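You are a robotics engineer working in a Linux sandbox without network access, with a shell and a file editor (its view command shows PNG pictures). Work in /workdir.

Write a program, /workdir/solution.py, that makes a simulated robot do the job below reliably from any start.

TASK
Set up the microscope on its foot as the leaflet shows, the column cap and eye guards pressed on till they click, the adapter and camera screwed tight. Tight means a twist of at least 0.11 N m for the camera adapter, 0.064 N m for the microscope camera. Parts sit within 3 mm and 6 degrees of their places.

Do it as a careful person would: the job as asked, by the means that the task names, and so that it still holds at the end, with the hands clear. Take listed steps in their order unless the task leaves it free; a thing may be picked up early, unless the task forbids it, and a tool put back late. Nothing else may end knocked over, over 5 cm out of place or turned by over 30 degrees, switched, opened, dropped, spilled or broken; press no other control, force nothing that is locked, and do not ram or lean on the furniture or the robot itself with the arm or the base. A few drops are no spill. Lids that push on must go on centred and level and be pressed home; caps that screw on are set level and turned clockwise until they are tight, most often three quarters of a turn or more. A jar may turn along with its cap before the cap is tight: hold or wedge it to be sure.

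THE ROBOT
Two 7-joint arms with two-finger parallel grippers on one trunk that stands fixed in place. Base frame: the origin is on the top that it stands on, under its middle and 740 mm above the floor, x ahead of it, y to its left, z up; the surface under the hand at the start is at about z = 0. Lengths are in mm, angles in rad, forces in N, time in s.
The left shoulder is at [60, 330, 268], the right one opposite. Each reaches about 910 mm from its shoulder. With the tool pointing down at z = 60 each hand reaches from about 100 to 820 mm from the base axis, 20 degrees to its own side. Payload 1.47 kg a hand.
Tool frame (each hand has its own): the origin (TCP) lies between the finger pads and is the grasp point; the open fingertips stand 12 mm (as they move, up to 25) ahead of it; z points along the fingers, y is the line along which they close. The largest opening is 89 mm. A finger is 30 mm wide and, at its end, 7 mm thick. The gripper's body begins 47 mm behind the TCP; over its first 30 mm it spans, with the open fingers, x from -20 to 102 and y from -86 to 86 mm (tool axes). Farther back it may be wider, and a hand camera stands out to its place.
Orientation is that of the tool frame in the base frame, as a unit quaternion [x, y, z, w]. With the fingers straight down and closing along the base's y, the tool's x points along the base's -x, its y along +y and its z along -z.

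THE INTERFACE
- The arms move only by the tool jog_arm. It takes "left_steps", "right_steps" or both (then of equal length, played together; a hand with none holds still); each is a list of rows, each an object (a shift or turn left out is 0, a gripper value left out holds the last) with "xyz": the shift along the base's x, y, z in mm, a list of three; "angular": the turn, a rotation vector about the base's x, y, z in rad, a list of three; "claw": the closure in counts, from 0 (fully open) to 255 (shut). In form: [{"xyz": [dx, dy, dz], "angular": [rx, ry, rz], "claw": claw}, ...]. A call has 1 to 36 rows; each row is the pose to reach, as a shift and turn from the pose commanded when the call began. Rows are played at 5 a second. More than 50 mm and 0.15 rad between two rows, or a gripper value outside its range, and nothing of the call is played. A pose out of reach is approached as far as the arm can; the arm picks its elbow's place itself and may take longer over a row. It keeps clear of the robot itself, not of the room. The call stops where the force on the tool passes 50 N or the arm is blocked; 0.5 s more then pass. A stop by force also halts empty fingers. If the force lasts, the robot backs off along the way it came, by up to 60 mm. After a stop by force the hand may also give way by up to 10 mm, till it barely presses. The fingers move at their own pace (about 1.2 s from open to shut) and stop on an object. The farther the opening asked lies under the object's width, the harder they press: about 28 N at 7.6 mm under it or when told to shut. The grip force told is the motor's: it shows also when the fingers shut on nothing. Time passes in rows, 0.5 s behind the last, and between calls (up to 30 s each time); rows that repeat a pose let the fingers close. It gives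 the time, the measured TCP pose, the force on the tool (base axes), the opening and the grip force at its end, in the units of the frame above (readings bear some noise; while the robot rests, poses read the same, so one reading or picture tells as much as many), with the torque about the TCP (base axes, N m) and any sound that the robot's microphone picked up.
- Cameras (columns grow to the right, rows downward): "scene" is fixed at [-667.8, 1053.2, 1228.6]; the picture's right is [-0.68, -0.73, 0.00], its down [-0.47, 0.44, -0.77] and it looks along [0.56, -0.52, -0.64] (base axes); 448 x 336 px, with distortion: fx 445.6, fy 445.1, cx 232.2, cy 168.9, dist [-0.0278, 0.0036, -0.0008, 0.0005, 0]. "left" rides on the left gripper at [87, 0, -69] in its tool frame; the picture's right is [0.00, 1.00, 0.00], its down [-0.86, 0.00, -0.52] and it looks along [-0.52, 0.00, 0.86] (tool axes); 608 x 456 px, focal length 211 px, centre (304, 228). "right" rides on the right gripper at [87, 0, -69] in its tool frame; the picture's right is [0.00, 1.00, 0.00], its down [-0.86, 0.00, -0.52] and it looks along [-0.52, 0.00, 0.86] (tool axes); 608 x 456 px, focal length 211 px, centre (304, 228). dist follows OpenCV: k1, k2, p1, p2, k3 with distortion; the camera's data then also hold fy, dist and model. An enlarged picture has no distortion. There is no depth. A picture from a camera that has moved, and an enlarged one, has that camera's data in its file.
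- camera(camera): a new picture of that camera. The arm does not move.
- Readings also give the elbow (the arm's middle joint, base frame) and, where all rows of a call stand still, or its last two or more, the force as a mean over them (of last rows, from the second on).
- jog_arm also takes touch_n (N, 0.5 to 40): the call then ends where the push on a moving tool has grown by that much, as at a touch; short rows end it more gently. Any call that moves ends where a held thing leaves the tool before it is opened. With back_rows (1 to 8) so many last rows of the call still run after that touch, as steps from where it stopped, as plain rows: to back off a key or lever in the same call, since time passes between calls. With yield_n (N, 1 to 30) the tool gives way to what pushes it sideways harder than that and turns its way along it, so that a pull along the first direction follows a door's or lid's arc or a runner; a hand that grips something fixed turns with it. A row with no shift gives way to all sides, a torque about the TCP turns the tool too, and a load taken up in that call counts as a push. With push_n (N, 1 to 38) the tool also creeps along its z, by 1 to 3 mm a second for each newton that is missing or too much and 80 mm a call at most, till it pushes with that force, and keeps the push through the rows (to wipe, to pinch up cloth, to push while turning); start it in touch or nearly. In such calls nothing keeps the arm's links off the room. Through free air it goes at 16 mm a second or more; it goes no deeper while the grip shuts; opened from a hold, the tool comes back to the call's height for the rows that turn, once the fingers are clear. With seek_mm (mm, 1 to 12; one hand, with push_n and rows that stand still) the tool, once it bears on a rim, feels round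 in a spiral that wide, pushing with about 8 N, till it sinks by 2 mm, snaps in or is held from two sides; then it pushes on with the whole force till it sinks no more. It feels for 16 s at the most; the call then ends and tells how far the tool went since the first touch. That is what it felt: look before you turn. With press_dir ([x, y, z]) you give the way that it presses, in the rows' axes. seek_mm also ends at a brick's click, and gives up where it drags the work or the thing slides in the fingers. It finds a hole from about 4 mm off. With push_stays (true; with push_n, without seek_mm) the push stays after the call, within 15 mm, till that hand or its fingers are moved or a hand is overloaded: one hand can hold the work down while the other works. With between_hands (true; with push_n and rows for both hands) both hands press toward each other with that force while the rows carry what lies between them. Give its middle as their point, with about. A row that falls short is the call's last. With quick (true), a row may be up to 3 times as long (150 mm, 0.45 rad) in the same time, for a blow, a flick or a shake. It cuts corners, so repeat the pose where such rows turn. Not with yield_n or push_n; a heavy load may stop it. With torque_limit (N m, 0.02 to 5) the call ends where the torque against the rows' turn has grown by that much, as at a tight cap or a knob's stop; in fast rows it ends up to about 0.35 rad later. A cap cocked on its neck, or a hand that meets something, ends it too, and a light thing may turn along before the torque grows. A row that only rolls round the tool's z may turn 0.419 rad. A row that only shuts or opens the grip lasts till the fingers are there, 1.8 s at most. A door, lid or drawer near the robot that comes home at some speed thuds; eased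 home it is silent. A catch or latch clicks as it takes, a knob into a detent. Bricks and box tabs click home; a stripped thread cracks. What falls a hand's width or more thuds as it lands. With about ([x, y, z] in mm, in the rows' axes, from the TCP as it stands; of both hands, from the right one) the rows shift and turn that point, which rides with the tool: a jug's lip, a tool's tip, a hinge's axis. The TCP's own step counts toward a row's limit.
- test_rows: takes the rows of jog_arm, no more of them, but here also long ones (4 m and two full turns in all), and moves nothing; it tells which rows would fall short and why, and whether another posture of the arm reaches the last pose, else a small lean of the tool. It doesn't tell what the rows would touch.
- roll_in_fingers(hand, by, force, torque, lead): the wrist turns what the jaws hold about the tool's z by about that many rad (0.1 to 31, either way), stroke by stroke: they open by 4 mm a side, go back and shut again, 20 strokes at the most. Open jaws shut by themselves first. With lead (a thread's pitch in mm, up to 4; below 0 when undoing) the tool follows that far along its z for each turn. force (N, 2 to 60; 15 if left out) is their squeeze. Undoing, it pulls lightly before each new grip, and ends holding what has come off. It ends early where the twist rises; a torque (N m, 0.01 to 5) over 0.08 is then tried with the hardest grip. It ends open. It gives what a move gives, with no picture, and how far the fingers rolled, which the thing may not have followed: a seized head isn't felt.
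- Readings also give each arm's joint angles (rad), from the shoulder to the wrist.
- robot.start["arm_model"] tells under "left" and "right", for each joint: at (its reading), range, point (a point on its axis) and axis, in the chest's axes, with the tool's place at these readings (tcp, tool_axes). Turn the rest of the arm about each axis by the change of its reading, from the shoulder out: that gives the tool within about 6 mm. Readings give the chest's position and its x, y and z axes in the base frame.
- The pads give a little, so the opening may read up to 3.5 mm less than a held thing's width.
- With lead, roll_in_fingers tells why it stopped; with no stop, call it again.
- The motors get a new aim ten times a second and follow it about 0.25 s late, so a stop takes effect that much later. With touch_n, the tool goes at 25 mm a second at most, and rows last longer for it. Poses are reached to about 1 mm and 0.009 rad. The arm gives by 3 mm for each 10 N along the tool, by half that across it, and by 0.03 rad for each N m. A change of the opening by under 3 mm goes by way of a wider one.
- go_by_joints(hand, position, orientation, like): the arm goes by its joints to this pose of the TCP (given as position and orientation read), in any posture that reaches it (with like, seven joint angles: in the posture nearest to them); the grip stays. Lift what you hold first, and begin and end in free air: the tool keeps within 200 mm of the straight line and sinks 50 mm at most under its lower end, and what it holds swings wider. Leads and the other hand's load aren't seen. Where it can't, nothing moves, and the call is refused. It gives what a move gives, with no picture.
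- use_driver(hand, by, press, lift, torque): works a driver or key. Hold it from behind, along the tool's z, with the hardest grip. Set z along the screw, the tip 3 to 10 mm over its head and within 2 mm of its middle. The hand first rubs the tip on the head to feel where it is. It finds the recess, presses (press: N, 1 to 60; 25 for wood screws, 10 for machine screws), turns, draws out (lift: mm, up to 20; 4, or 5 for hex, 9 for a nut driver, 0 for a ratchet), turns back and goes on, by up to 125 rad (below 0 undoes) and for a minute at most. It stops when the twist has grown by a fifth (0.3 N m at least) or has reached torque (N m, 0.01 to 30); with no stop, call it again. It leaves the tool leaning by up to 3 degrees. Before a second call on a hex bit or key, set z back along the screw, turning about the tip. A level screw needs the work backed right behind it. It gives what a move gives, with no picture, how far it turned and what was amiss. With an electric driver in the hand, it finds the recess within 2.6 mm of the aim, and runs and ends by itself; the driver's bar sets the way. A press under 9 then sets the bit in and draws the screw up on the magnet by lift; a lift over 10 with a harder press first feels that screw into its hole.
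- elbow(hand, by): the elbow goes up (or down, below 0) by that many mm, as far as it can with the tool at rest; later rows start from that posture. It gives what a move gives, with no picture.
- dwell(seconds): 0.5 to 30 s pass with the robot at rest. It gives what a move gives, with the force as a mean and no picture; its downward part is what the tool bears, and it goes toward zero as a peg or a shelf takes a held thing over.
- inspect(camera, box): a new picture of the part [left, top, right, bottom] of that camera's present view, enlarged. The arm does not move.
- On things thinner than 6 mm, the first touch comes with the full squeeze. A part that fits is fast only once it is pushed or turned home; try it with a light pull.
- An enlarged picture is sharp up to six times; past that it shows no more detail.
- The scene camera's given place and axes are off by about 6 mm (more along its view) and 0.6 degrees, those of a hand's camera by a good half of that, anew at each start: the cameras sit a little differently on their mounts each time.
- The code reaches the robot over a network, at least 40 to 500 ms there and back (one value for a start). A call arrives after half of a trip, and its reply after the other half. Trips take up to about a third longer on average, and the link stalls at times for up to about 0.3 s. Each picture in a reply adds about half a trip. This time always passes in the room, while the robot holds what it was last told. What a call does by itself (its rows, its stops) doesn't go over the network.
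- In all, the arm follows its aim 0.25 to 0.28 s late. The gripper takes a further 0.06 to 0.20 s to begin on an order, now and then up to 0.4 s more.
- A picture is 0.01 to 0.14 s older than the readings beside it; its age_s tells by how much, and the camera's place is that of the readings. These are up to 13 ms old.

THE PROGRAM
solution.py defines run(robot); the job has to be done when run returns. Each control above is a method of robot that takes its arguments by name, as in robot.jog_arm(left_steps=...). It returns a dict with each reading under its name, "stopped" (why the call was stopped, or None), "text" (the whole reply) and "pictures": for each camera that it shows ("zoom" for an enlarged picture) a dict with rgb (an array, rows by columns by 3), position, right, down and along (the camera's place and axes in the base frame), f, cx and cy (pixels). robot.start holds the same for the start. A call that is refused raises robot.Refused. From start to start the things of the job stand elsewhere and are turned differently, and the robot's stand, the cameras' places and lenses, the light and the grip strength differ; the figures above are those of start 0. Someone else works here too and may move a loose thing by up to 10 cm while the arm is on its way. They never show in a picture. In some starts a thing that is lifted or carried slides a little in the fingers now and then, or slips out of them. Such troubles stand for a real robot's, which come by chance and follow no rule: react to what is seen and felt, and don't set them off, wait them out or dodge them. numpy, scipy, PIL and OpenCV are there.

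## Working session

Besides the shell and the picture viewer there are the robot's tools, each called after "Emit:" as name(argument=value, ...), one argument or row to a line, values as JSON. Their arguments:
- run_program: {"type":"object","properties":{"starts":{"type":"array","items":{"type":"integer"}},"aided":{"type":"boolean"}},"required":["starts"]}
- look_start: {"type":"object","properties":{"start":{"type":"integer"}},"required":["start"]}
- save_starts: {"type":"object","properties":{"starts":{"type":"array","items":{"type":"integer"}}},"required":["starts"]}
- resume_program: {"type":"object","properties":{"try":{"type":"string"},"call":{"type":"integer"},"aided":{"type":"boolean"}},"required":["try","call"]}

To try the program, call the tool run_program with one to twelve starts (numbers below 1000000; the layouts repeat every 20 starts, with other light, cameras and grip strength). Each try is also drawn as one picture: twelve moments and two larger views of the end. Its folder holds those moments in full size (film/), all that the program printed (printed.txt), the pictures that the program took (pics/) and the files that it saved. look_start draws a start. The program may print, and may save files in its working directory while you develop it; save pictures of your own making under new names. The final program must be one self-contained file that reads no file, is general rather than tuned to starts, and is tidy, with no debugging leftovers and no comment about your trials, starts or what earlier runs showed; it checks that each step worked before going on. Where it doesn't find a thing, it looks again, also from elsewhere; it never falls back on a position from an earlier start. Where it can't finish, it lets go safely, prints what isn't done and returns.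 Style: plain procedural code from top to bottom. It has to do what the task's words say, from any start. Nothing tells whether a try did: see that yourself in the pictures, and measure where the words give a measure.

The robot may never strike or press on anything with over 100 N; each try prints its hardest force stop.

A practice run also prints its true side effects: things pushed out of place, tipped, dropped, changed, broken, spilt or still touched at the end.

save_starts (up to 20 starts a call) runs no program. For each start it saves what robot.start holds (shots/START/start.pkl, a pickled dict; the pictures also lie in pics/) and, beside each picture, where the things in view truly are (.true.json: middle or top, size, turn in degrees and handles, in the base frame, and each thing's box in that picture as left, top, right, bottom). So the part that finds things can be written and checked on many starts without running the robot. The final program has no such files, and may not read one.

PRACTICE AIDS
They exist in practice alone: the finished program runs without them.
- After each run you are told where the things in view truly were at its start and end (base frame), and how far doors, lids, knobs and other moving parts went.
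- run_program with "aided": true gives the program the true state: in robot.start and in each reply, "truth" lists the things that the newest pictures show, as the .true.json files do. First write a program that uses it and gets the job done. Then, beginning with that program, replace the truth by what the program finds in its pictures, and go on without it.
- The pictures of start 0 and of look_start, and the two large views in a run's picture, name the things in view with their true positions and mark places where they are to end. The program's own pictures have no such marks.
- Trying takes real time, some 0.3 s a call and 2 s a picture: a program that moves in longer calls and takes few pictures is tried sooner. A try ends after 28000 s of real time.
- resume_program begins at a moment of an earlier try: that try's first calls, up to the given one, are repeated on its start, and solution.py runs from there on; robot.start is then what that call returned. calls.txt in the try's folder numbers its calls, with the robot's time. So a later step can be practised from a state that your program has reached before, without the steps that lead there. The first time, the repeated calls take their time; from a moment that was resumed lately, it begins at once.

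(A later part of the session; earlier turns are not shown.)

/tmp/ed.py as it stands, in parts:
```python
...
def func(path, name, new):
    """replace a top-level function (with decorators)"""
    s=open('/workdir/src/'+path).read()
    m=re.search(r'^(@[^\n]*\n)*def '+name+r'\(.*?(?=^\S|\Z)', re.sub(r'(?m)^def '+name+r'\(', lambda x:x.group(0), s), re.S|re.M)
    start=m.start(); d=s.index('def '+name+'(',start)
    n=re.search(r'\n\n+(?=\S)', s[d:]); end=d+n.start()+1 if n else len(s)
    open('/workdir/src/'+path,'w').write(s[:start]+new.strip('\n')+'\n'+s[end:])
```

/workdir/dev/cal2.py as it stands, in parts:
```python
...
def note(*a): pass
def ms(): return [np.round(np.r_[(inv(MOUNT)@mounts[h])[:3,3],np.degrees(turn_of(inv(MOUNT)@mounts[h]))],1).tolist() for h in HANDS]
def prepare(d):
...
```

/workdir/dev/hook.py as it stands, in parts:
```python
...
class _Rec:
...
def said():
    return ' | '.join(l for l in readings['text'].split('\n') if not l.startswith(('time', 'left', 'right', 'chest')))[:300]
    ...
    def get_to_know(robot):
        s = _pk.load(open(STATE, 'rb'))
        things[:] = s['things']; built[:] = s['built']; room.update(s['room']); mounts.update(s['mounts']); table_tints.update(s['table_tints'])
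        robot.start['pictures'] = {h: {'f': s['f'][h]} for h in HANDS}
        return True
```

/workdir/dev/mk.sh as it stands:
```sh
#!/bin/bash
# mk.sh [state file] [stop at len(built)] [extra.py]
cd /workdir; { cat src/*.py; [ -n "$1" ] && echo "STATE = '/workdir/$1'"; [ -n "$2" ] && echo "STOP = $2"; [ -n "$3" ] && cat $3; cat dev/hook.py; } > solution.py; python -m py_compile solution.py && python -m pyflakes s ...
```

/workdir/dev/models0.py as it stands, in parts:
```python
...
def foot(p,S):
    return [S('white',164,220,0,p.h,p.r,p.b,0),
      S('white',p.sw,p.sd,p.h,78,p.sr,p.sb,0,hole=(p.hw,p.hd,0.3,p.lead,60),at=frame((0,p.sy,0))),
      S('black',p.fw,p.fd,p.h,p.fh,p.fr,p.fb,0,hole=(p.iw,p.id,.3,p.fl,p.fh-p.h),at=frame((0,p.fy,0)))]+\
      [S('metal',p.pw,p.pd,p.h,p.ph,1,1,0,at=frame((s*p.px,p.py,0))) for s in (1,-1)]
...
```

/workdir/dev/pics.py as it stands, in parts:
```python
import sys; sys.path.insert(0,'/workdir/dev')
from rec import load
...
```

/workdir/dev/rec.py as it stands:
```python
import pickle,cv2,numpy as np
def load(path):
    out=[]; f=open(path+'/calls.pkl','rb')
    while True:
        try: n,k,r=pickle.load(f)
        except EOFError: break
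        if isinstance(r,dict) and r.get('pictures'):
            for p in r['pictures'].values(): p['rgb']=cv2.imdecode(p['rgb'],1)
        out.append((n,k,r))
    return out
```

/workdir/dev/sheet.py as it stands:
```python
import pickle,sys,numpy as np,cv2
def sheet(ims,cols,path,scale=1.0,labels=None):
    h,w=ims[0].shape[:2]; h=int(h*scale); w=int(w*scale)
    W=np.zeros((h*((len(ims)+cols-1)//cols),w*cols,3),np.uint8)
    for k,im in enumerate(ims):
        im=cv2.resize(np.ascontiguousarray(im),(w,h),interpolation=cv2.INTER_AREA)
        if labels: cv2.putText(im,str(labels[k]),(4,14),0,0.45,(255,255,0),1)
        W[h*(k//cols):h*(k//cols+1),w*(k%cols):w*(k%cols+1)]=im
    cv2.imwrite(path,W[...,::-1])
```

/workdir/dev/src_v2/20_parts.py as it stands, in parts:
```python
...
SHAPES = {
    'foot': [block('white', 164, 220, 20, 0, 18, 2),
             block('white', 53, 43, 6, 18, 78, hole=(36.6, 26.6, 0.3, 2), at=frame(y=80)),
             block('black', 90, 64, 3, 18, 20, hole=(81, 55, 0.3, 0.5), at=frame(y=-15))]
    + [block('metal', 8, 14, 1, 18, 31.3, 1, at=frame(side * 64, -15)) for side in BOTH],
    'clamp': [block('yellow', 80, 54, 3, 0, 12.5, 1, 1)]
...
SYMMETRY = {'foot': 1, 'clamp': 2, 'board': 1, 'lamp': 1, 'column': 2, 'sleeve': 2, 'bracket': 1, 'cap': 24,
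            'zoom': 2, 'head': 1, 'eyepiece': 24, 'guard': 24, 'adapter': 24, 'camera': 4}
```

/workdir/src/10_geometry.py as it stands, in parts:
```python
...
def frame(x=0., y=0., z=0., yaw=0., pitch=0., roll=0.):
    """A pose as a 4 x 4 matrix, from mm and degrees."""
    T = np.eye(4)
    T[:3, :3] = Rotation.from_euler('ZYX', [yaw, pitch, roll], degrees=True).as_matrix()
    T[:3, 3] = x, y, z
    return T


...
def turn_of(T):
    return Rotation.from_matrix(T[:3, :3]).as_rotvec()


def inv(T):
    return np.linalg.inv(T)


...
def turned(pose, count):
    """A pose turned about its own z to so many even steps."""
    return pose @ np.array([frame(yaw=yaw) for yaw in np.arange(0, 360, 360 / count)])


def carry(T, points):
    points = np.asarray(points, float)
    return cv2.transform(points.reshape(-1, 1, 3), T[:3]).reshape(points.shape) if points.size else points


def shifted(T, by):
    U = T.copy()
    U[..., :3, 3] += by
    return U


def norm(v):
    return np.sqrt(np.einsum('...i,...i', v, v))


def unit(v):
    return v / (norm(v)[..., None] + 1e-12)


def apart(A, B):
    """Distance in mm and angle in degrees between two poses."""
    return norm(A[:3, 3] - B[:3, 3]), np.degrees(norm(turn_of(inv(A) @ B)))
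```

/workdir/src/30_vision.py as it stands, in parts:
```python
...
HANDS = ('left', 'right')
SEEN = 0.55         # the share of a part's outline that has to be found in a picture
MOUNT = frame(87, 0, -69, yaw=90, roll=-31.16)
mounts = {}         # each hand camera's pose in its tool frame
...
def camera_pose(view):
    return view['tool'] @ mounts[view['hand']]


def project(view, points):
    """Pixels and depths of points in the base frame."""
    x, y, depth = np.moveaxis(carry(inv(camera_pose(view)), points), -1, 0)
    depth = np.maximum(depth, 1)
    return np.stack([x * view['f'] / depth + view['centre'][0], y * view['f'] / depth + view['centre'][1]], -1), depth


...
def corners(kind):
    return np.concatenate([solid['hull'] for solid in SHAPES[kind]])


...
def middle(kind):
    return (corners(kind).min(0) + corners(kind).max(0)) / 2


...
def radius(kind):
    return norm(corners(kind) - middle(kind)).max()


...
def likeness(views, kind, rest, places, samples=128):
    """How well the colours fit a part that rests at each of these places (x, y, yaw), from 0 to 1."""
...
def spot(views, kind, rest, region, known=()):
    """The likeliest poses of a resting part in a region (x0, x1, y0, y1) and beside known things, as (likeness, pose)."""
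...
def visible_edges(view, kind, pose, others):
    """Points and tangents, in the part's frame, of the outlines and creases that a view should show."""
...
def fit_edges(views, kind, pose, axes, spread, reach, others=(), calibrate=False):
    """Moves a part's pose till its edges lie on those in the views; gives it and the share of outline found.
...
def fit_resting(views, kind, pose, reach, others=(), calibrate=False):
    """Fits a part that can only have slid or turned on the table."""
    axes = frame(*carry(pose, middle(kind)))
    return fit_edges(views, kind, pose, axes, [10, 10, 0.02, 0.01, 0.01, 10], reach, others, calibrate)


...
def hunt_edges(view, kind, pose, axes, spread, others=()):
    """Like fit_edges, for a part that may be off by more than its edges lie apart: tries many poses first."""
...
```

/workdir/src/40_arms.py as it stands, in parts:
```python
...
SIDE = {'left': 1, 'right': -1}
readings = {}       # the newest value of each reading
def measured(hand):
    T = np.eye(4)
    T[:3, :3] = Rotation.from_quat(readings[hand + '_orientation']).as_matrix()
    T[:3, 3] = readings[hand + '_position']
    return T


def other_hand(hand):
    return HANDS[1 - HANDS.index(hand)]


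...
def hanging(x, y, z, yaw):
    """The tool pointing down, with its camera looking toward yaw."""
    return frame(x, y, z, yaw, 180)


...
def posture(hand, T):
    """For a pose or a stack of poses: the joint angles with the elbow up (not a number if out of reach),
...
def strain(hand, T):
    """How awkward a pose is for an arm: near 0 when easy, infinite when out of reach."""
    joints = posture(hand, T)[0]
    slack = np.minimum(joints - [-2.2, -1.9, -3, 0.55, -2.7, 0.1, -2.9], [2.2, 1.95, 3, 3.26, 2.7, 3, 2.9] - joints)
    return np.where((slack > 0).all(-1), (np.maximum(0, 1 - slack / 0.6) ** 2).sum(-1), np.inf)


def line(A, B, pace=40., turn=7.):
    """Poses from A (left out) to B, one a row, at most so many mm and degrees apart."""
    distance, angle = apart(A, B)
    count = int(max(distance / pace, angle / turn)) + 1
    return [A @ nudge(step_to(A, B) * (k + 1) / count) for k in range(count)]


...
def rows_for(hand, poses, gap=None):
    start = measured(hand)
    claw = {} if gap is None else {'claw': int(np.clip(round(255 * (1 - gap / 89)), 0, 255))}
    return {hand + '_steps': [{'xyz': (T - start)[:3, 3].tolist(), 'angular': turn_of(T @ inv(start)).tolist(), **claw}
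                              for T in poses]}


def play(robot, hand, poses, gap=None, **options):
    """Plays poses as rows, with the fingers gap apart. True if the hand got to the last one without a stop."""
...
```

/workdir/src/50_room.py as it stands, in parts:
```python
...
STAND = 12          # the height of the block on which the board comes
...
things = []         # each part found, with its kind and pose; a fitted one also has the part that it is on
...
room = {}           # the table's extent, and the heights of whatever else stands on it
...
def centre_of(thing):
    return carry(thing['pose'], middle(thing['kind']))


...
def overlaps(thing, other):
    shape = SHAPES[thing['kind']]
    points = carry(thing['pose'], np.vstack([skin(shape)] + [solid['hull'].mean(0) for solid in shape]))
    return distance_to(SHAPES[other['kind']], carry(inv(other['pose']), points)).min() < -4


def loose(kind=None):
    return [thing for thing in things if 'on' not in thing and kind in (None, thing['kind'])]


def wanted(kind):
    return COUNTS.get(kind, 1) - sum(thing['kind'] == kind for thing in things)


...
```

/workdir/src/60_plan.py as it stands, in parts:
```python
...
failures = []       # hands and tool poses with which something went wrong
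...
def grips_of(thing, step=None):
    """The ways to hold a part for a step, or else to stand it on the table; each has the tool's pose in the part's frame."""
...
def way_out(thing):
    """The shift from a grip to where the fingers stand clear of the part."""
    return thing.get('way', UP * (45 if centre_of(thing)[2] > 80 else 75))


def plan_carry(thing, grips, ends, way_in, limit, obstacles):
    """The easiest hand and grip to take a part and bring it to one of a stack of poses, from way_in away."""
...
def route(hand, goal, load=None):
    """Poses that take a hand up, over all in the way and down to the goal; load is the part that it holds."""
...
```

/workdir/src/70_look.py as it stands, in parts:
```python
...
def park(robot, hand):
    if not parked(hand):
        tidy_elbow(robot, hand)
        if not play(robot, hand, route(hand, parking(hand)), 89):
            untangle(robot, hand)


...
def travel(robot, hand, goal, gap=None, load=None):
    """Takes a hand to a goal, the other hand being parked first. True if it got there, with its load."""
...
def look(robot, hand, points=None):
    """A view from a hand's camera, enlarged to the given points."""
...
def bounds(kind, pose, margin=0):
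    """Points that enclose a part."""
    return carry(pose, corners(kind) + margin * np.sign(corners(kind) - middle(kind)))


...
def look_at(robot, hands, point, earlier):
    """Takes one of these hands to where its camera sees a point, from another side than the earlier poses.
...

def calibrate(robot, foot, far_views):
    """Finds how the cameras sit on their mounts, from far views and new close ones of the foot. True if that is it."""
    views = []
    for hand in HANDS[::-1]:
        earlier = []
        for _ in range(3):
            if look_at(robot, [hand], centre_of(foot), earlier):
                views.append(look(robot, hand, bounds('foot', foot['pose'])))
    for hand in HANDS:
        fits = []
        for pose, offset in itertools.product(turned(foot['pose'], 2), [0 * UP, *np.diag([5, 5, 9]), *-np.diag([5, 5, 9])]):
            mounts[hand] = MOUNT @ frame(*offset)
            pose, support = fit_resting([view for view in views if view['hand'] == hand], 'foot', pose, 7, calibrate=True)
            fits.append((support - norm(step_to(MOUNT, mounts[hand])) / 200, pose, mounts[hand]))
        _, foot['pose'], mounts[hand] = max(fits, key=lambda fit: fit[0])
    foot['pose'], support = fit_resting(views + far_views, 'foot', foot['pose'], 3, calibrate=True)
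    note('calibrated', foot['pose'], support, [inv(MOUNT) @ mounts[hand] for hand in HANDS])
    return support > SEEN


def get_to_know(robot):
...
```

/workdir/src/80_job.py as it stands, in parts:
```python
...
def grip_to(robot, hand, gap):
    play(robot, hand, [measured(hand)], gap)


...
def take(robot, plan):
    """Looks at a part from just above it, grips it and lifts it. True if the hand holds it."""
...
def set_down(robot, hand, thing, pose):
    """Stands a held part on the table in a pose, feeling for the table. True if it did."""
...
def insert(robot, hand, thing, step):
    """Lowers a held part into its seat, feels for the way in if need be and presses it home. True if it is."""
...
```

```bash
cd /workdir; cat > dev/cal3.py <<'E'
from cal2 import *
def overlay(v,kind,pose,others=()):
    im=np.uint8(255*(np.clip(v['image'],0,255)/255.)**0.8)[...,::-1].copy()
    p,t,r=visible_edges(v,kind,pose,others)
    if len(p):
        for (x,y),rim in zip(project(v,carry(pose,p))[0],r): im[int(np.clip(y+.5,0,455)),int(np.clip(x+.5,0,607))]=(0,0,255) if rim else (0,255,0)
    return im
if __name__=='__main__':
    S,near,V,tr,rough,t=prepare(sys.argv[1]); T=[U for k,U in tr if k=='foot'][0]; print(ms(),apart(things[0]['pose'],T),[v['hand'] for v in near])
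    ims=[overlay(v,'foot',things[0]['pose']) for v in near]
    print([round(fit_edges([v],'foot',things[0]['pose'],np.eye(4),[1e-3]*6,1)[1],2) for v in near+S])
    while len(ims)%3: ims.append(0*ims[0])
    cv2.imwrite('/workdir/v/a.png',np.vstack([np.hstack(ims[i:i+3]) for i in range(0,len(ims),3)]))
E
cd dev; python cal3.py ../runs/021_start61
```

```text
[[4.4, -3.3, -2.3, -0.8, -1.1, -0.1], [-1.2, -0.8, -0.2, 0.2, 0.0, -0.5]] (np.float64(0.9477339528536788), np.float64(0.10489771449508754)) ['right', 'right', 'right', 'left', 'left', 'left']
[np.float64(0.83), np.float64(0.81), np.float64(0.8), np.float64(0.31), np.float64(0.35), np.float64(0.22), np.float64(0.64), np.float64(0.65), np.float64(0.66), np.float64(0.46), np.float64(0.0), np.float64(0.69), np.float64(0.78), np.float64(0.0)]
```

View /workdir/v/a.png

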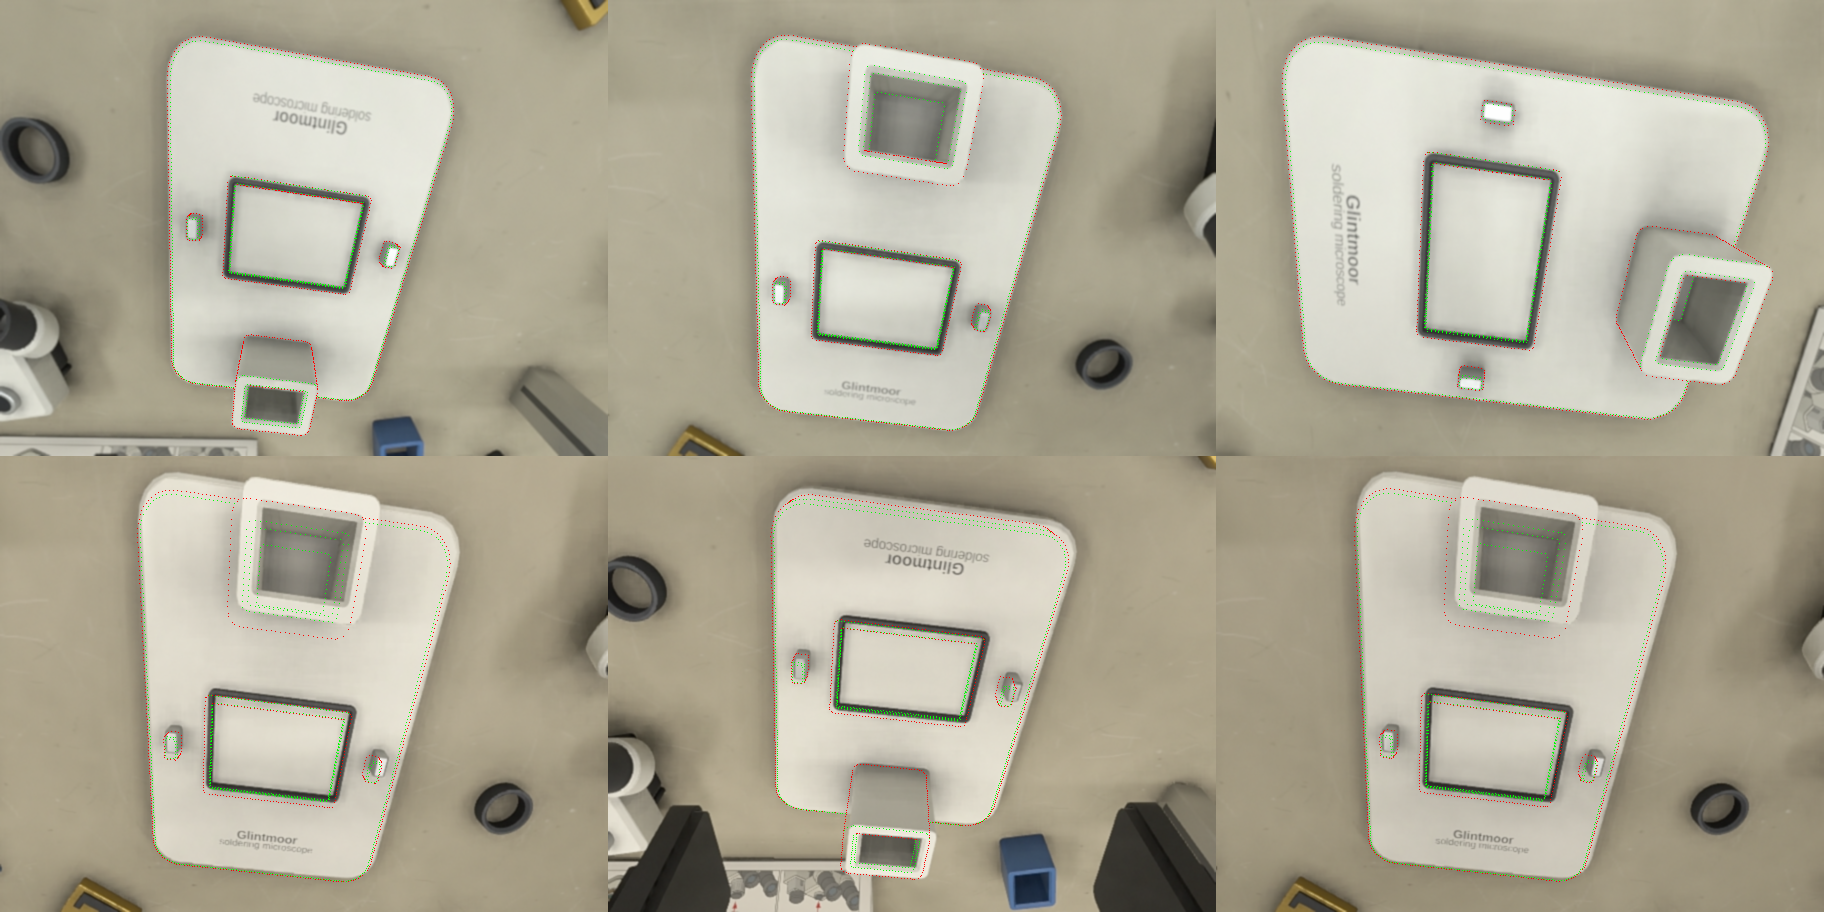

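```bash
cd /workdir; cp -r src dev/src_v3; cat dev/ed.py; cat > /tmp/e1.py <<'E'
import sys; sys.path.insert(0,'/workdir/dev')
from ed import *
func('70_look.py','calibrate','''def calibrate(robot, foot, far_views):
    """Finds how the cameras sit on their mounts, from far views and new close ones of the foot. True if that is it."""
    views = []
    for hand in HANDS[::-1]:
        earlier = []
        for _ in range(3):
            if look_at(robot, [hand], centre_of(foot), earlier):
                views.append(look(robot, hand, bounds('foot', foot['pose'], 5)))
    fits = [[hunt_edges(view, 'foot', pose, pose, [6, 6, 5, 0.2, 0.2, 1.5]) for view in views] for pose in turned(foot['pose'], 2)]
    poses, supports = zip(*max(fits, key=lambda fits: sum(support for _, support in fits)))
    weights = np.repeat(supports, 3) ** 4
    effects = np.vstack([np.hstack([np.eye(3, 2)] + [-camera_pose(view)[:3, :3] * (view['hand'] == hand) for hand in HANDS])
                         for view in views])
    shifts = np.linalg.lstsq(effects * weights[:, None], np.ravel([pose[:3, 3] for pose in poses]) * weights)[0]
    mounts.update(left=MOUNT @ frame(*shifts[2:5]), right=MOUNT @ frame(*shifts[5:]))
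    pose = frame(*shifts[:2], 0, np.degrees(turn_of(poses[np.argmax(supports)])[2]))
    foot['pose'], support = fit_resting(views + far_views, 'foot', pose, 3, calibrate=True)
    note('calibrated', foot['pose'], support, supports, [inv(MOUNT) @ mounts[hand] for hand in HANDS])
    return support > SEEN
''')
E
python /tmp/e1.py; cd dev; cat > cal4.py <<'E'
from cal2 import *
import cal2
for d in sys.argv[1:]:
    cal2.note=lambda *a: print(np.round(a[3],2),end=' ')
    S,near,V,tr,rough,t=prepare(d); T=[U for k,U in tr if k=='foot'][0]; p=things[0]['pose']
    print(d[-2:],'rough',np.round(apart(rough,T),1),'fine',np.round(apart(p,T),1),ms(),np.round([fit_edges([v],'foot',p,np.eye(4),[1e-3]*6,1)[1] for v in near],2),'%.0fs'%t,flush=True)
E
python cal4.py ../runs/021_start{52..63} > /tmp/a.txt 2>&1 & python cal4.py ../runs/019_start{40..51} > /tmp/b.txt 2>&1; wait; cat /tmp/a.txt /tmp/b.txt
```

```text
import re,sys
def sub(path, old, new, count=1):
    s=open('/workdir/src/'+path).read()
    assert s.count(old)>=1, (path, old[:60])
    assert count!=1 or s.count(old)==1, ('many', path, old[:60])
    open('/workdir/src/'+path,'w').write(s.replace(old,new))
def func(path, name, new):
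    """replace a top-level function (with decorators)"""
    s=open('/workdir/src/'+path).read()
    m=re.search(r'^(@[^\n]*\n)*def '+name+r'\(.*?(?=^\S|\Z)', re.sub(r'(?m)^def '+name+r'\(', lambda x:x.group(0), s), re.S|re.M)
    start=m.start(); d=s.index('def '+name+'(',start)
    n=re.search(r'\n\n+(?=\S)', s[d:]); end=d+n.start()+1 if n else len(s)
    open('/workdir/src/'+path,'w').write(s[:start]+new.strip('\n')+'\n'+s[end:])
[0.86 0.78 0.84 0.71 0.84] 52 rough [2.  0.2] fine [0.6 0.1] [[-1.2, 1.9, -4.1, 0.1, -0.2, 0.2], [-0.4, -4.1, -6.9, 0.0, 0.2, -0.3]] [0.85 0.78 0.77 0.65 0.8 ] 9s
[0.87 0.8  0.84 0.83 0.87 0.84] 53 rough [3.3 0.3] fine [0.6 0.2] [[1.1, 0.7, -0.3, -0.3, 0.0, -0.1], [1.6, -2.0, 4.9, 0.1, 0.1, 0.1]] [0.85 0.8  0.84 0.82 0.81 0.84] 11s
[0.85 0.83 0.84 0.75 0.78 0.77] 54 rough [1.9 2.4] fine [0.3 0.2] [[-1.7, 1.4, -5.5, 0.1, -0.2, -0.2], [-3.2, -0.1, -2.0, -0.4, 0.0, -0.0]] [0.84 0.82 0.82 0.73 0.75 0.7 ] 11s
[0.86 0.85 0.86 0.87 0.86] 55 rough [3.4 0.2] fine [0.4 0. ] [[1.8, -2.8, 7.7, 0.3, -0.3, -0.4], [-2.9, 2.5, -4.4, -0.2, 0.3, 0.1]] [0.87 0.83 0.84 0.85 0.85] 9s
[0.82 0.88 0.8  0.87 0.85 0.84] 56 rough [0.6 0.6] fine [0.5 0.2] [[2.8, -0.7, -0.6, 0.1, 0.2, 0.3], [-0.3, -1.9, 2.7, -0.1, -0.1, -0.3]] [0.84 0.85 0.8  0.85 0.77 0.8 ] 11s
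[0.86 0.81 0.83 0.8  0.77 0.81] 57 rough [3.8 0.2] fine [0.4 0.5] [[-0.2, -1.6, 5.5, 0.1, 0.3, 0.2], [0.9, 2.3, 4.3, -0.4, 0.0, -0.0]] [0.85 0.82 0.8  0.73 0.77 0.78] 11s
[0.87 0.74 0.84] 58 rough [4. 0.] fine [0.6 0.1] [[-1.5, -2.1, -6.6, -0.1, -0.0, -0.6], [-1.7, -0.5, -4.7, -0.1, -0.2, 0.1]] [0.86 0.74 0.85] 6s
[0.83 0.86 0.88 0.85] 59 rough [1.8 1. ] fine [0.8 0.4] [[-1.8, -2.4, -6.9, -0.1, -0.1, 0.0], [4.4, 2.0, -1.7, -0.2, 0.2, 0.6]] [0.83 0.87 0.87 0.85] 7s
[0.84 0.84 0.84 0.84 0.82 0.85] 60 rough [  0.8 179.7] fine [0.2 0.1] [[-2.6, -0.9, -4.2, 0.0, 0.1, 0.2], [1.1, 0.9, -9.1, -0.4, -0.0, 0.1]] [0.84 0.84 0.83 0.82 0.77 0.85] 10s
[0.86 0.82 0.85 0.83 0.82 0.82] 61 rough [4.  2.1] fine [1.  0.2] [[-4.5, -0.2, 3.9, -0.6, 0.1, 0.4], [-1.1, -0.8, -0.2, 0.2, 0.0, -0.4]] [0.85 0.82 0.77 0.8  0.81 0.78] 10s
[0.9  0.82 0.89 0.85 0.8  0.86] 62 rough [1.6 0.1] fine [0.9 0.4] [[3.5, -0.8, 4.5, 0.1, 0.1, 0.0], [0.7, -0.7, 1.1, -0.2, -0.1, -0.2]] [0.89 0.81 0.87 0.79 0.77 0.85] 10s
[0.82 0.82 0.81 0.84 0.83 0.84] 63 rough [0.8 0.6] fine [0.7 0.3] [[0.3, 1.5, -2.0, -0.0, -0.2, 0.2], [-2.3, 1.7, 0.7, -0.5, -0.0, 0.5]] [0.83 0.8  0.8  0.82 0.82 0.84] 8s
[0.82 0.8  0.83 0.83 0.74 0.81] 40 rough [3.4 0.4] fine [0.2 0.1] [[-0.5, 1.1, -0.0, -0.1, -0.4, -0.2], [1.6, -2.6, -4.9, 0.1, -0.2, 0.1]] [0.81 0.8  0.75 0.77 0.71 0.8 ] 10s
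[0.87 0.83 0.85 0.87 0.83 0.85] 41 rough [1.1 0.2] fine [0.7 0.2] [[-3.7, 0.5, 0.4, 0.1, 0.3, 0.2], [0.5, -0.4, 4.4, -0.1, 0.0, -0.2]] [0.88 0.81 0.76 0.86 0.81 0.85] 11s
[0.85 0.87 0.85 0.88 0.89 0.88] 42 rough [2.1 0.4] fine [1.2 0.4] [[1.4, 2.2, -8.9, 0.1, -0.0, -0.2], [-0.0, 0.0, -4.1, 0.2, -0.1, 0.1]] [0.84 0.8  0.75 0.74 0.78 0.85] 11s
[0.87 0.83 0.83 0.87 0.83 0.87] 43 rough [4.  0.6] fine [0.7 0.2] [[2.5, 2.6, -1.1, -0.1, -0.2, 0.3], [2.1, -2.4, -6.4, -0.1, 0.2, 0.2]] [0.86 0.84 0.82 0.86 0.82 0.86] 11s
[0.85 0.85 0.85 0.82 0.81 0.82] 44 rough [3.7 0.2] fine [0.7 0.2] [[1.9, 1.6, 1.5, 0.4, 0.2, -0.3], [0.1, -1.6, 0.7, -0.6, -0.0, -0.1]] [0.73 0.84 0.86 0.82 0.8  0.8 ] 11s
[0.87 0.85 0.85 0.74 0.72 0.75] 45 rough [0.4 0.3] fine [0.7 0.5] [[5.5, 0.7, -3.0, 0.2, 0.0, 0.5], [-0.8, -2.4, -4.5, -0.1, 0.1, 0.0]] [0.88 0.85 0.83 0.71 0.72 0.65] 11s
[0.84 0.85 0.85 0.85 0.83 0.84] 46 rough [3.7 0.6] fine [0.7 0.2] [[1.9, 1.9, -4.9, 0.0, 0.2, -0.1], [2.9, -0.8, 10.8, 0.2, 0.2, 0.2]] [0.84 0.8  0.83 0.84 0.83 0.79] 10s
[0.88 0.87 0.84 0.86 0.76 0.85] 47 rough [2.6 0.3] fine [0.3 0.3] [[0.9, -1.2, -3.0, 0.3, -0.3, -0.2], [1.4, -0.1, -3.9, 0.2, -0.1, -0.4]] [0.88 0.85 0.81 0.82 0.74 0.84] 10s
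[0.88 0.86 0.88 0.86 0.82 0.87] 48 rough [0.9 1.4] fine [0.6 0.5] [[2.2, 2.2, 3.2, 0.2, 0.1, -0.4], [-3.2, -0.3, -9.1, 0.2, -0.2, -0.1]] [0.85 0.82 0.87 0.81 0.73 0.85] 10s
[0.81 0.84 0.8  0.87 0.81 0.84] 49 rough [2.1 0.1] fine [0.3 0.1] [[1.2, 0.8, -2.8, 0.1, 0.2, 0.0], [-1.6, -3.8, 1.1, -0.3, 0.3, 0.4]] [0.79 0.85 0.8  0.85 0.77 0.84] 10s
[0.88 0.84 0.85 0.79 0.77 0.78] 50 rough [1.1 1. ] fine [0.5 0.4] [[-0.2, -2.2, -3.2, -0.3, -0.3, 0.1], [-0.9, -1.5, -0.6, -0.0, -0.1, 0.3]] [0.84 0.84 0.78 0.76 0.74 0.75] 10s
[0.8  0.86 0.8  0.83 0.89 0.83] 51 rough [1.3 0.2] fine [0.6 0.4] [[0.2, 4.3, 8.0, 0.2, -0.1, 0.1], [0.6, -2.7, 2.8, -0.1, 0.1, -0.2]] [0.79 0.86 0.78 0.84 0.86 0.83] 8s
```

```bash
cd /workdir/dev; mkdir -p inv; cat > inv4.py <<'E'
from cal2 import *
import pickle
for d in sys.argv[1:]:
    S,near,V,tr,rough,t=prepare(d); del V
    t=time.time(); out={'mounts':dict(mounts),'foot':things[0]['pose'],'table':room['table'],'tr':tr,'claims':[],'true':[]}
    for kind in filter(wanted, SHAPES):
        for score, pose in spot(S, kind, frame(z=STAND * (kind == 'board')), room['table'], things):
            if score>0.45:
                pose, support = fit_resting(S, kind, pose, 4)
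                out['claims'].append((kind,pose,score,support))
    for kind,T in tr:
        if kind=='foot': continue
        rest=frame(z=STAND*(kind=='board')); rest=shifted(rest,-carry(rest,middle(kind))*[1,1,0]); c=carry(T,middle(kind))
        lk=likeness(S,kind,rest,np.array([[c[0],c[1],np.degrees(turn_of(T)[2])]]))[0]
        out['true'].append((kind,T,lk,fit_resting(S,kind,T,2)[1]))
    pickle.dump(out,open('inv/%s.pkl'%d[-2:],'wb')); print(d[-2:],'%.0fs'%(time.time()-t),flush=True)
E
python inv4.py ../runs/021_start{52..63} > /tmp/a.txt 2>&1 & python inv4.py ../runs/019_start{40..51} > /tmp/b.txt 2>&1; wait; cat /tmp/a.txt /tmp/b.txt | tr '\n' ' '
```

```text
Still running in the background as job /tmp/bash_jobs.1000/c1fbdd47c17a (pid 24729).
```

```bash
cd /workdir/dev; cat > inv5.py <<'E'
from data import *
import pickle,glob,collections
T=collections.defaultdict(list); F=collections.defaultdict(list)
for f in sorted(glob.glob('inv/*.pkl')):
    o=pickle.load(open(f,'rb')); tr=o['tr']; s=f[4:6]
    things[:]=[{'kind':'foot','pose':o['foot'],'on':None}]
    def truth_at(kind,pose):
        c=carry(pose,middle(kind)); d,k=min((norm(c[:2]-carry(U,middle(k))[:2]),k) for k,U in tr); return k if d<max(12,radius(k)*0.5*(k!=kind)) else None
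    for least in (0.58,0.42):
      for kind,pose,sc,su in sorted(o['claims'],key=lambda c:-c[2]-c[3]):
        th={'kind':kind,'pose':pose}
        if sc>0.55 and su>least and wanted(kind) and not any(overlaps(th,x) for x in things):
            things.append(th); k=truth_at(kind,pose)
            if k!=kind and kind!='camera': print(s,'WRONG',kind,'is',k,pose[:2,3].round(),'%.2f %.2f'%(sc,su))
    for kind in filter(wanted,SHAPES): print(s,'MISSING',kind,[(U[:2,3].round().tolist(),round(float(a),2),round(float(b),2)) for k,U,a,b in o['true'] if k==kind],[(p[:2,3].round().tolist(),round(float(a),2),round(float(b),2)) for k,p,a,b in o['claims'] if k==kind and truth_at(k,p)==k],o['table'])
    for kind,pose,sc,su in o['claims']:
        k=truth_at(kind,pose); (T if k==kind else F)[kind].append((round(float(sc+su),2),round(float(sc),2),round(float(su),2),s)+((k,) if k!=kind else ()))
for k in T:
    best={}
    print(k,'T',sorted(T[k])[:4],'\n     F',sorted(F[k],key=lambda x:-x[0])[:4])
E
python inv5.py
```

```text
41 MISSING lamp [([569.0, 251.0], 0.63, 0.65), ([133.0, 449.0], 0.75, 0.72), ([374.0, 209.0], 0.35, 0.1), ([359.0, 113.0], 0.21, 0.27), ([413.0, 26.0], 0.21, 0.17), ([344.0, -17.0], 0.26, 0.22)] [([132.0, 448.0], 0.79, 0.72)] [ -50  735 -550  995]
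46 MISSING column [([47.0, 217.0], 0.66, 0.53)] [([49.0, 217.0], 0.66, 0.37)] [-100  685 -700  995]
48 MISSING cap [([254.0, 142.0], 0.63, 0.71)] [] [ -50  740 -790  995]
49 MISSING column [([569.0, 28.0], 0.73, 0.72)] [([564.0, 27.0], 0.75, 0.42)] [ -50  735 -545  995]
62 MISSING column [([286.0, 124.0], 0.81, 0.79), ([155.0, -52.0], 0.21, 0.23)] [([283.0, 126.0], 0.75, 0.4)] [-105  685 -800  995]
clamp T [(1.34, 0.62, 0.72, '44'), (1.45, 0.67, 0.78, '46'), (1.48, 0.75, 0.72, '40'), (1.54, 0.76, 0.79, '55')] 
     F [(0.96, 0.58, 0.38, '48', None), (0.94, 0.54, 0.4, '61', None), (0.93, 0.58, 0.35, '40', None), (0.92, 0.55, 0.37, '51', None)]
board T [(1.14, 0.59, 0.55, '52'), (1.25, 0.68, 0.57, '40'), (1.25, 0.7, 0.55, '54'), (1.27, 0.66, 0.61, '47')] 
     F [(1.01, 0.61, 0.4, '55', None), (1.0, 0.63, 0.37, '48', None), (1.0, 0.56, 0.44, '53', None), (0.98, 0.55, 0.43, '45', None)]
lamp T [(1.25, 0.65, 0.61, '61'), (1.33, 0.68, 0.64, '52'), (1.39, 0.76, 0.62, '44'), (1.4, 0.76, 0.65, '59')] 
     F [(1.08, 0.72, 0.36, '60', 'guard'), (1.07, 0.72, 0.35, '62', 'guard'), (1.06, 0.66, 0.4, '56', 'guard'), (1.05, 0.69, 0.37, '55', None)]
column T [(1.03, 0.66, 0.37, '46'), (1.15, 0.75, 0.4, '62'), (1.16, 0.75, 0.42, '49'), (1.25, 0.7, 0.54, '60')] 
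     F [(1.08, 0.69, 0.39, '42', None), (1.07, 0.73, 0.34, '53', None), (1.07, 0.76, 0.31, '58', None), (1.06, 0.71, 0.36, '44', None)]
sleeve T [(1.32, 0.79, 0.53, '40'), (1.34, 0.72, 0.63, '62'), (1.36, 0.79, 0.57, '52'), (1.41, 0.78, 0.63, '56')] 
     F [(1.39, 0.84, 0.55, '43', None), (1.35, 0.83, 0.51, '50', None), (1.35, 0.83, 0.52, '63', None), (1.33, 0.81, 0.52, '55', None)]
bracket T [(1.29, 0.8, 0.5, '52'), (1.34, 0.73, 0.61, '50'), (1.41, 0.75, 0.65, '59'), (1.43, 0.76, 0.67, '49')] 
     F [(1.03, 0.71, 0.33, '45', None), (0.99, 0.65, 0.34, '58', None), (0.97, 0.72, 0.25, '40', None), (0.96, 0.68, 0.28, '42', None)]
cap T [(1.47, 0.83, 0.64, '44'), (1.54, 0.83, 0.71, '52'), (1.55, 0.78, 0.77, '61'), (1.55, 0.85, 0.7, '57')] 
     F [(1.59, 0.9, 0.69, '56', 'guard'), (1.58, 0.87, 0.71, '53', 'guard'), (1.55, 0.84, 0.71, '50', 'guard'), (1.55, 0.89, 0.66, '53', 'guard')]
zoom T [(1.49, 0.79, 0.7, '40'), (1.51, 0.77, 0.74, '45'), (1.52, 0.82, 0.7, '49'), (1.54, 0.76, 0.79, '59')] 
     F [(1.04, 0.69, 0.35, '63', None), (1.0, 0.61, 0.38, '46', None), (1.0, 0.64, 0.36, '51', None), (0.99, 0.64, 0.34, '41', None)]
head T [(1.36, 0.77, 0.59, '40'), (1.37, 0.73, 0.64, '47'), (1.37, 0.75, 0.62, '49'), (1.39, 0.78, 0.61, '52')] 
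     F [(0.94, 0.66, 0.28, '63', None), (0.93, 0.67, 0.25, '40', None), (0.92, 0.6, 0.32, '55', None), (0.92, 0.65, 0.27, '58', None)]
eyepiece T [(1.36, 0.72, 0.64, '49'), (1.36, 0.73, 0.63, '50'), (1.37, 0.77, 0.6, '40'), (1.38, 0.78, 0.6, '45')] 
     F [(1.05, 0.61, 0.43, '55', 'lamp'), (1.02, 0.69, 0.33, '58', None), (1.01, 0.67, 0.34, '51', None), (1.01, 0.75, 0.26, '52', None)]
guard T [(1.29, 0.68, 0.61, '60'), (1.31, 0.79, 0.51, '40'), (1.37, 0.8, 0.57, '57'), (1.38, 0.79, 0.59, '49')] 
     F [(1.33, 0.83, 0.5, '55', 'lamp'), (1.3, 0.81, 0.49, '42', 'lamp'), (1.24, 0.77, 0.47, '50', 'lamp'), (1.23, 0.74, 0.49, '47', 'lamp')]
adapter T [(1.43, 0.75, 0.68, '47'), (1.5, 0.76, 0.74, '53'), (1.51, 0.78, 0.74, '59'), (1.52, 0.73, 0.78, '48')] 
     F [(1.02, 0.6, 0.41, '53', None), (0.98, 0.68, 0.3, '58', None), (0.97, 0.67, 0.3, '49', None), (0.97, 0.63, 0.34, '54', 'eyepiece')]
camera T [(0.95, 0.67, 0.28, '47'), (0.98, 0.67, 0.31, '42'), (1.59, 0.86, 0.72, '56'), (1.61, 0.85, 0.76, '45')] 
     F [(1.79, 0.88, 0.92, '48', None), (1.76, 0.84, 0.91, '63', None), (1.75, 0.85, 0.9, '41', None), (1.74, 0.87, 0.87, '58', None)]
```

```bash
cd /workdir; for f in runs/01[3589]*/log.txt; do awk -v f=$f '/STEP [12] /{p=1} /STEP 3/{p=0} p && /seek/{print f, prev; print f, $0} {prev=$0}' $f; done | cut -c6-330 | head -20; for f in runs/021*/log.txt; do awk '/STEP [12] /{p=1; k=$5} /STEP 3/{p=0} p && / (touch|push) /{print k, $3,$4,$5,$6}' $f | tr '\n' ' '; echo; done | cut -c1-300
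```

```text
clamp touch [0.31, 0.08, 1.49] clamp push [0.28, 0.01, 1.39] board touch [-0.74, 0.08, -0.13] 
clamp touch [0.51, -0.6, -0.64] board touch [-0.54, -0.38, -0.31] 
clamp touch [0.86, 0.05, 1.6] clamp push [0.99, 0.02, 1.5] clamp touch [0.61, -0.7, 1.87] clamp push [0.71, -0.7, 1.86] clamp touch [1.1, -0.77, 1.41] clamp push [1.2, -0.77, 1.41] 
clamp touch [0.17, 0.18, -0.53] board touch [-0.17, 0.32, 1.11] 
clamp touch [-0.46, -0.17, -0.34] board touch [0.71, -0.05, 0.7] 
clamp touch [0.09, -0.42, -0.57] board touch [-0.02, -0.38, 0.01] 
clamp touch [0.3, -0.65, 1.86] clamp push [-0.47, -0.53, 1.96] clamp touch [-0.94, -0.08, 1.79] clamp push [-1.01, 0.02, 1.59] clamp touch [-0.92, 1.06, 1.99] clamp push [-0.89, 1.09, 1.99] clamp touch [0.23, -0.64, 3.04] clamp push [0.07, -1.0, 3.04] clamp touch [1.6, 0.54, 3.21] clamp push [2.15, 
clamp touch [-0.62, -0.38, -0.8] board touch [-0.42, 1.06, 0.86] 
clamp touch [0.23, 0.1, 0.19] board touch [0.67, 0.34, 0.3] 
clamp touch [-0.52, 0.0, -0.68] 
clamp touch [0.78, -0.74, -0.13] board touch [0.78, 0.48, 1.17] 
clamp touch [-0.06, -0.03, 1.6] clamp push [0.22, 0.18, -0.41] board touch [-0.47, -0.37, 0.54] 
```

```bash
cd /workdir; grep -n "inspect" runs/021_start57/calls.txt | tail -42 | awk '{print $1,$2}' | tr '\n' ' '; grep "seen\|held" runs/021_start57/log.txt | awk '{print $1,$3,$4}' | tr '\n' ';'
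```

```text
150:150 386.1 160:160 404.0 165:165 416.6 173:173 432.3 178:178 444.6 186:186 465.8 194:194 483.7 201:201 499.5 206:206 512.0 214:214 531.8 226:226 559.1 235:235 616.8 243:243 638.1 250:250 652.2 258:258 672.7 265:265 686.1 270:270 697.2 278:278 714.4 286:286 730.1 290:290 738.3 297:297 759.0 304:304 772.7 308:308 785.2 315:315 801.8 322:322 815.0 326:326 825.5 333:333 844.5 341:341 858.9 346:346 871.4 354:354 889.6 362:362 904.8 372:372 950.6 379:379 966.5 390:390 995.4 398:398 1014.3 405:405 1028.1 412:412 1045.7 419:419 1063.3 467:467 1212.7 478:478 1235.9 487:487 1262.8 537:537 1410.3 71 seen clamp;78 held clamp;92 seen board;99 held board;116 seen lamp;123 held lamp;142 seen lamp;150 held lamp;165 seen column;173 held column;186 seen sleeve;194 held sleeve;206 seen bracket;214 held bracket;235 seen cap;243 held cap;250 seen cap;258 held cap;270 seen zoom;278 held zoom;290 seen head;297 held head;308 seen eyepiece;315 held eyepiece;326 seen eyepiece;333 held eyepiece;346 seen guard;354 held guard;372 seen guard;379 held guard;390 seen guard;398 held guard;412 seen adapter;419 held adapter;478 seen camera;487 held camera;
```

```bash
cd /workdir/dev; cat > h1.py <<'E'
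from data import *
C=load('/workdir/runs/021_start57'); readings.update(C[0][2])
np.set_printoptions(precision=2,suppress=True,linewidth=150)
for x in (350,430,500):
  for z in (200,330):
    for hand in HANDS[:1]:
        for lean in (45,90):
            o=[]
            for spin in (0,90,180,270):
                T=frame(x,0,z,0,0,-SIDE[hand]*lean)@hanging(0,0,0,spin)
                o.append('%s %.2f'%(T[:3,0].round(1),strain(hand,T)))
            print(x,z,hand,lean,T[:3,2],posture(hand,T)[0],o)
E
python h1.py; grep -n "STEP 1 " ../runs/021_start57/log.txt; ls ../runs/021_start57/*.pkl | head -30 | tr '\n' ' '; grep calibrated -A1 ../runs/021_start57/log.txt | tail -1
```

```text
350 200 left 45 [-0.   -0.71 -0.71] [ 0.66 -0.27 -0.    2.59  1.19  0.64  1.3 ] ['[-1. -0. -0.] 0.92', '[-0.  -0.7  0.7] 0.01', '[ 1. -0.  0.] 0.01', '[ 0.   0.7 -0.7] 0.01']
350 200 left 90 [-0. -1. -0.] [0.31 0.07 0.   2.68 1.86 1.45 0.38] ['[-1. -0. -0.] 0.00', '[-0. -0.  1.] 0.60', '[ 1. -0.  0.] 0.00', '[ 0.  0. -1.] 0.00']
350 330 left 45 [-0.   -0.71 -0.71] [ 0.6  -0.47 -0.    2.42  0.86  0.88  1.71] ['[-1. -0. -0.] inf', '[-0.  -0.7  0.7] 0.00', '[ 1. -0.  0.] 0.00', '[ 0.   0.7 -0.7] 0.00']
350 330 left 90 [-0. -1. -0.] [ 0.34 -0.36 -0.    2.68  1.81  1.33  0.79] ['[-1. -0. -0.] 0.01', '[-0. -0.  1.] 0.01', '[ 1. -0.  0.] 0.00', '[ 0.  0. -1.] 0.00']
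430 200 left 45 [-0.   -0.71 -0.71] [ 0.52 -0.05 -0.    2.35  1.13  0.74  1.25] ['[-1. -0. -0.] 0.76', '[-0.  -0.7  0.7] 0.00', '[ 1. -0.  0.] 0.00', '[ 0.   0.7 -0.7] 0.00']
430 200 left 90 [-0. -1. -0.] [0.24 0.25 0.   2.43 1.79 1.46 0.46] ['[-1. -0. -0.] 0.00', '[-0. -0.  1.] 0.41', '[ 1. -0.  0.] 0.00', '[ 0.  0. -1.] 0.00']
430 330 left 45 [-0.   -0.71 -0.71] [ 0.48 -0.22 -0.    2.2   0.88  0.96  1.6 ] ['[-1. -0. -0.] inf', '[-0.  -0.7  0.7] 0.00', '[ 1. -0.  0.] 0.00', '[ 0.   0.7 -0.7] 0.00']
430 330 left 90 [-0. -1. -0.] [ 0.26 -0.09 -0.    2.43  1.75  1.39  0.79] ['[-1. -0. -0.] 0.01', '[-0. -0.  1.] 0.01', '[ 1. -0.  0.] 0.00', '[ 0.  0. -1.] 0.00']
500 200 left 45 [-0.   -0.71 -0.71] [0.44 0.14 0.   2.12 1.07 0.82 1.26] ['[-1. -0. -0.] 0.78', '[-0.  -0.7  0.7] 0.00', '[ 1. -0.  0.] 0.00', '[ 0.   0.7 -0.7] 0.00']
500 200 left 90 [-0. -1. -0.] [0.2  0.41 0.   2.18 1.75 1.46 0.54] ['[-1. -0. -0.] 0.00', '[-0. -0.  1.] 0.25', '[ 1. -0.  0.] 0.00', '[ 0.  0. -1.] 0.00']
500 330 left 45 [-0.   -0.71 -0.71] [ 0.4  -0.01 -0.    1.97  0.87  1.02  1.56] ['[-1. -0. -0.] inf', '[-0.  -0.7  0.7] 0.00', '[ 1. -0.  0.] 0.00', '[ 0.   0.7 -0.7] 0.00']
500 330 left 90 [-0. -1. -0.] [0.21 0.12 0.   2.19 1.71 1.41 0.83] ['[-1. -0. -0.] 0.03', '[-0. -0.  1.] 0.00', '[ 1. -0.  0.] 0.00', '[ 0.  0. -1.] 0.00']
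15:67 t172 STEP 1 clamp 22:33:37 cpu 129 rss 215
../runs/021_start57/calls.pkl ../runs/021_start57/state_105.pkl ../runs/021_start57/state_132.pkl ../runs/021_start57/state_160.pkl ../runs/021_start57/state_178.pkl ../runs/021_start57/state_201.pkl ../runs/021_start57/state_226.pkl ../runs/021_start57/state_265.pkl ../runs/021_start57/state_286.pkl ../runs/021_start57/state_304.pkl ../runs/021_start57/state_322.pkl ../runs/021_start57/state_341.pkl ../runs/021_start57/state_362.pkl ../runs/021_start57/state_405.pkl ../runs/021_start57/state_467.pkl ../runs/021_start57/state_67.pkl ../runs/021_start57/state_85.pkl 67 t172 [-55.0, 745.0, -540.0, 995.0] ((foot [367.4, 87.1, -0.0][-89.5, 0.0, -0.0]) (camera [482.1, -321.2, -0.0][53.3, -0.0, 0.0]) (clamp [590.0, 63.4, -0.0][-5.0, 0.0, 0.0]) (column [514.2, 478.4, 0.0][154.8, -0.0, 0.0]) (adapter [298.2, -380.7, -0.0][7.3, -0.0, -0.0]) (cap [121.6, 217.9, 0.0][-5.6, -0.0, -0.0]) (zoom [175.3, -80.4, 0.0][135.6, -0.0, 0.0]) (eyepiece [169.5, 97.8, 0.0][-7.2, 0.0, 0.0]) (lamp [488.2, 298.3, 0.0][175.3, -0.0, 0.0]) (bracket [589.6, 184.0, -0.0][158.8, 0.0, -0.0]) (lamp [369.9, 361.4, 0.0][155.9, -0.0, -0.0]) (sleeve [370.9, 279.8, 0.0][7.6, 0.0, -0.0]) (guard [362.5, -109.7, 0.0][-4.1, 0.0, 0.0]) (eyepiece [314.3, -228.2, 0.0][-14.4, 0.0, -0.0]) (head [461.7, -163.7, 0.0][84.3, -0.0, 0.0]) (board [271.5, 305.7, 12.0][-89.9, 0.0, -0.0]) (guard [130.3, -213.3, 0.0][-45.0, 0.0, -0.0])) ()
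```

```bash
cd /workdir; cat > /tmp/e2.py <<'E'
import sys; sys.path.insert(0,'/workdir/dev')
from ed import *
func('40_arms.py','rows_for','''def rows_for(hand, poses, gap=None):
    """Poses as rows; a turn of more than half a circle stays one."""
    start, turn, rows = measured(hand), np.zeros(3), []
    claw = {} if gap is None else {'claw': int(np.clip(round(255 * (1 - gap / 89)), 0, 255))}
    for T in poses:
        short = turn_of(T @ inv(start))
        turn = min(short, short - 2 * np.pi * unit(short), key=lambda option: norm(option - turn))
        rows.append({'xyz': (T - start)[:3, 3].tolist(), 'angular': turn.tolist(), **claw})
    return {hand + '_steps': rows}
''')
E
python /tmp/e2.py; cat > dev/x_under.py <<'E'
def run(robot):
    readings.update(robot.start); get_to_know(robot)
    for kind in ('guard', 'cap', 'sleeve', 'adapter', 'camera', 'eyepiece', 'lamp', 'clamp', 'zoom', 'head', 'bracket', 'column'):
        thing = loose(kind)[0]; failures.clear()
        plan = plan_carry(thing, grips_of(thing), turned(thing['pose'], SYMMETRY[kind]), way_out(thing), 16, things)
        if 'hand' not in plan or not take(robot, plan):
            note('no take', kind); continue
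        a, b = plan['hand'], other_hand(plan['hand'])
        A = frame(430, 0, 260, 0, 0, -SIDE[a] * 90) @ hanging(0, 0, 0, 180)
        ok = travel(robot, a, A, load=thing)
        B = A @ frame(0, 0, 0, 90 * SIDE[a], 180)
        if B[2, 0] < 0: B = B @ frame(yaw=180)
        depth = carry(thing['held'], corners(kind))[:, 2].max()
        ok2 = play(robot, b, route(b, B @ frame(z=-depth - 90)), 89)
        note('B', kind, ok, ok2, np.array(readings[b + '_joint angles']), said())
        look(robot, b, bounds(kind, measured(a) @ thing['held'], 3)); note('PICTURE', kind)
        r = robot.test_rows(**rows_for(b, line(measured(b), B @ frame(z=-depth - 12), 10), plan['width'] + 14))
        note('TEST', r['text'][-300:])
        if kind in ('guard', 'cap', 'sleeve'):
            play(robot, b, line(measured(b), B @ frame(z=-depth - 40), 20), plan['width'] + 14)
            ok = play(robot, b, line(measured(b), B @ frame(z=-depth - 18), 4), touch_n=5)
            note('near', ok, inv(B) @ measured(b), depth, said())
            grip_to(robot, b, 0); note('shut', readings[b + '_finger_gap'], np.array(readings[b + '_ft_force']), said())
            grip_to(robot, b, plan['width'] + 14)
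            play(robot, b, line(measured(b), B @ frame(z=-depth - 90), 20))
        park(robot, b)
        set_down(robot, a, thing, plan['start'])
E
dev/mk.sh runs/021_start57/state_67.pkl "" dev/x_under.py
```

```text
(no output)
```

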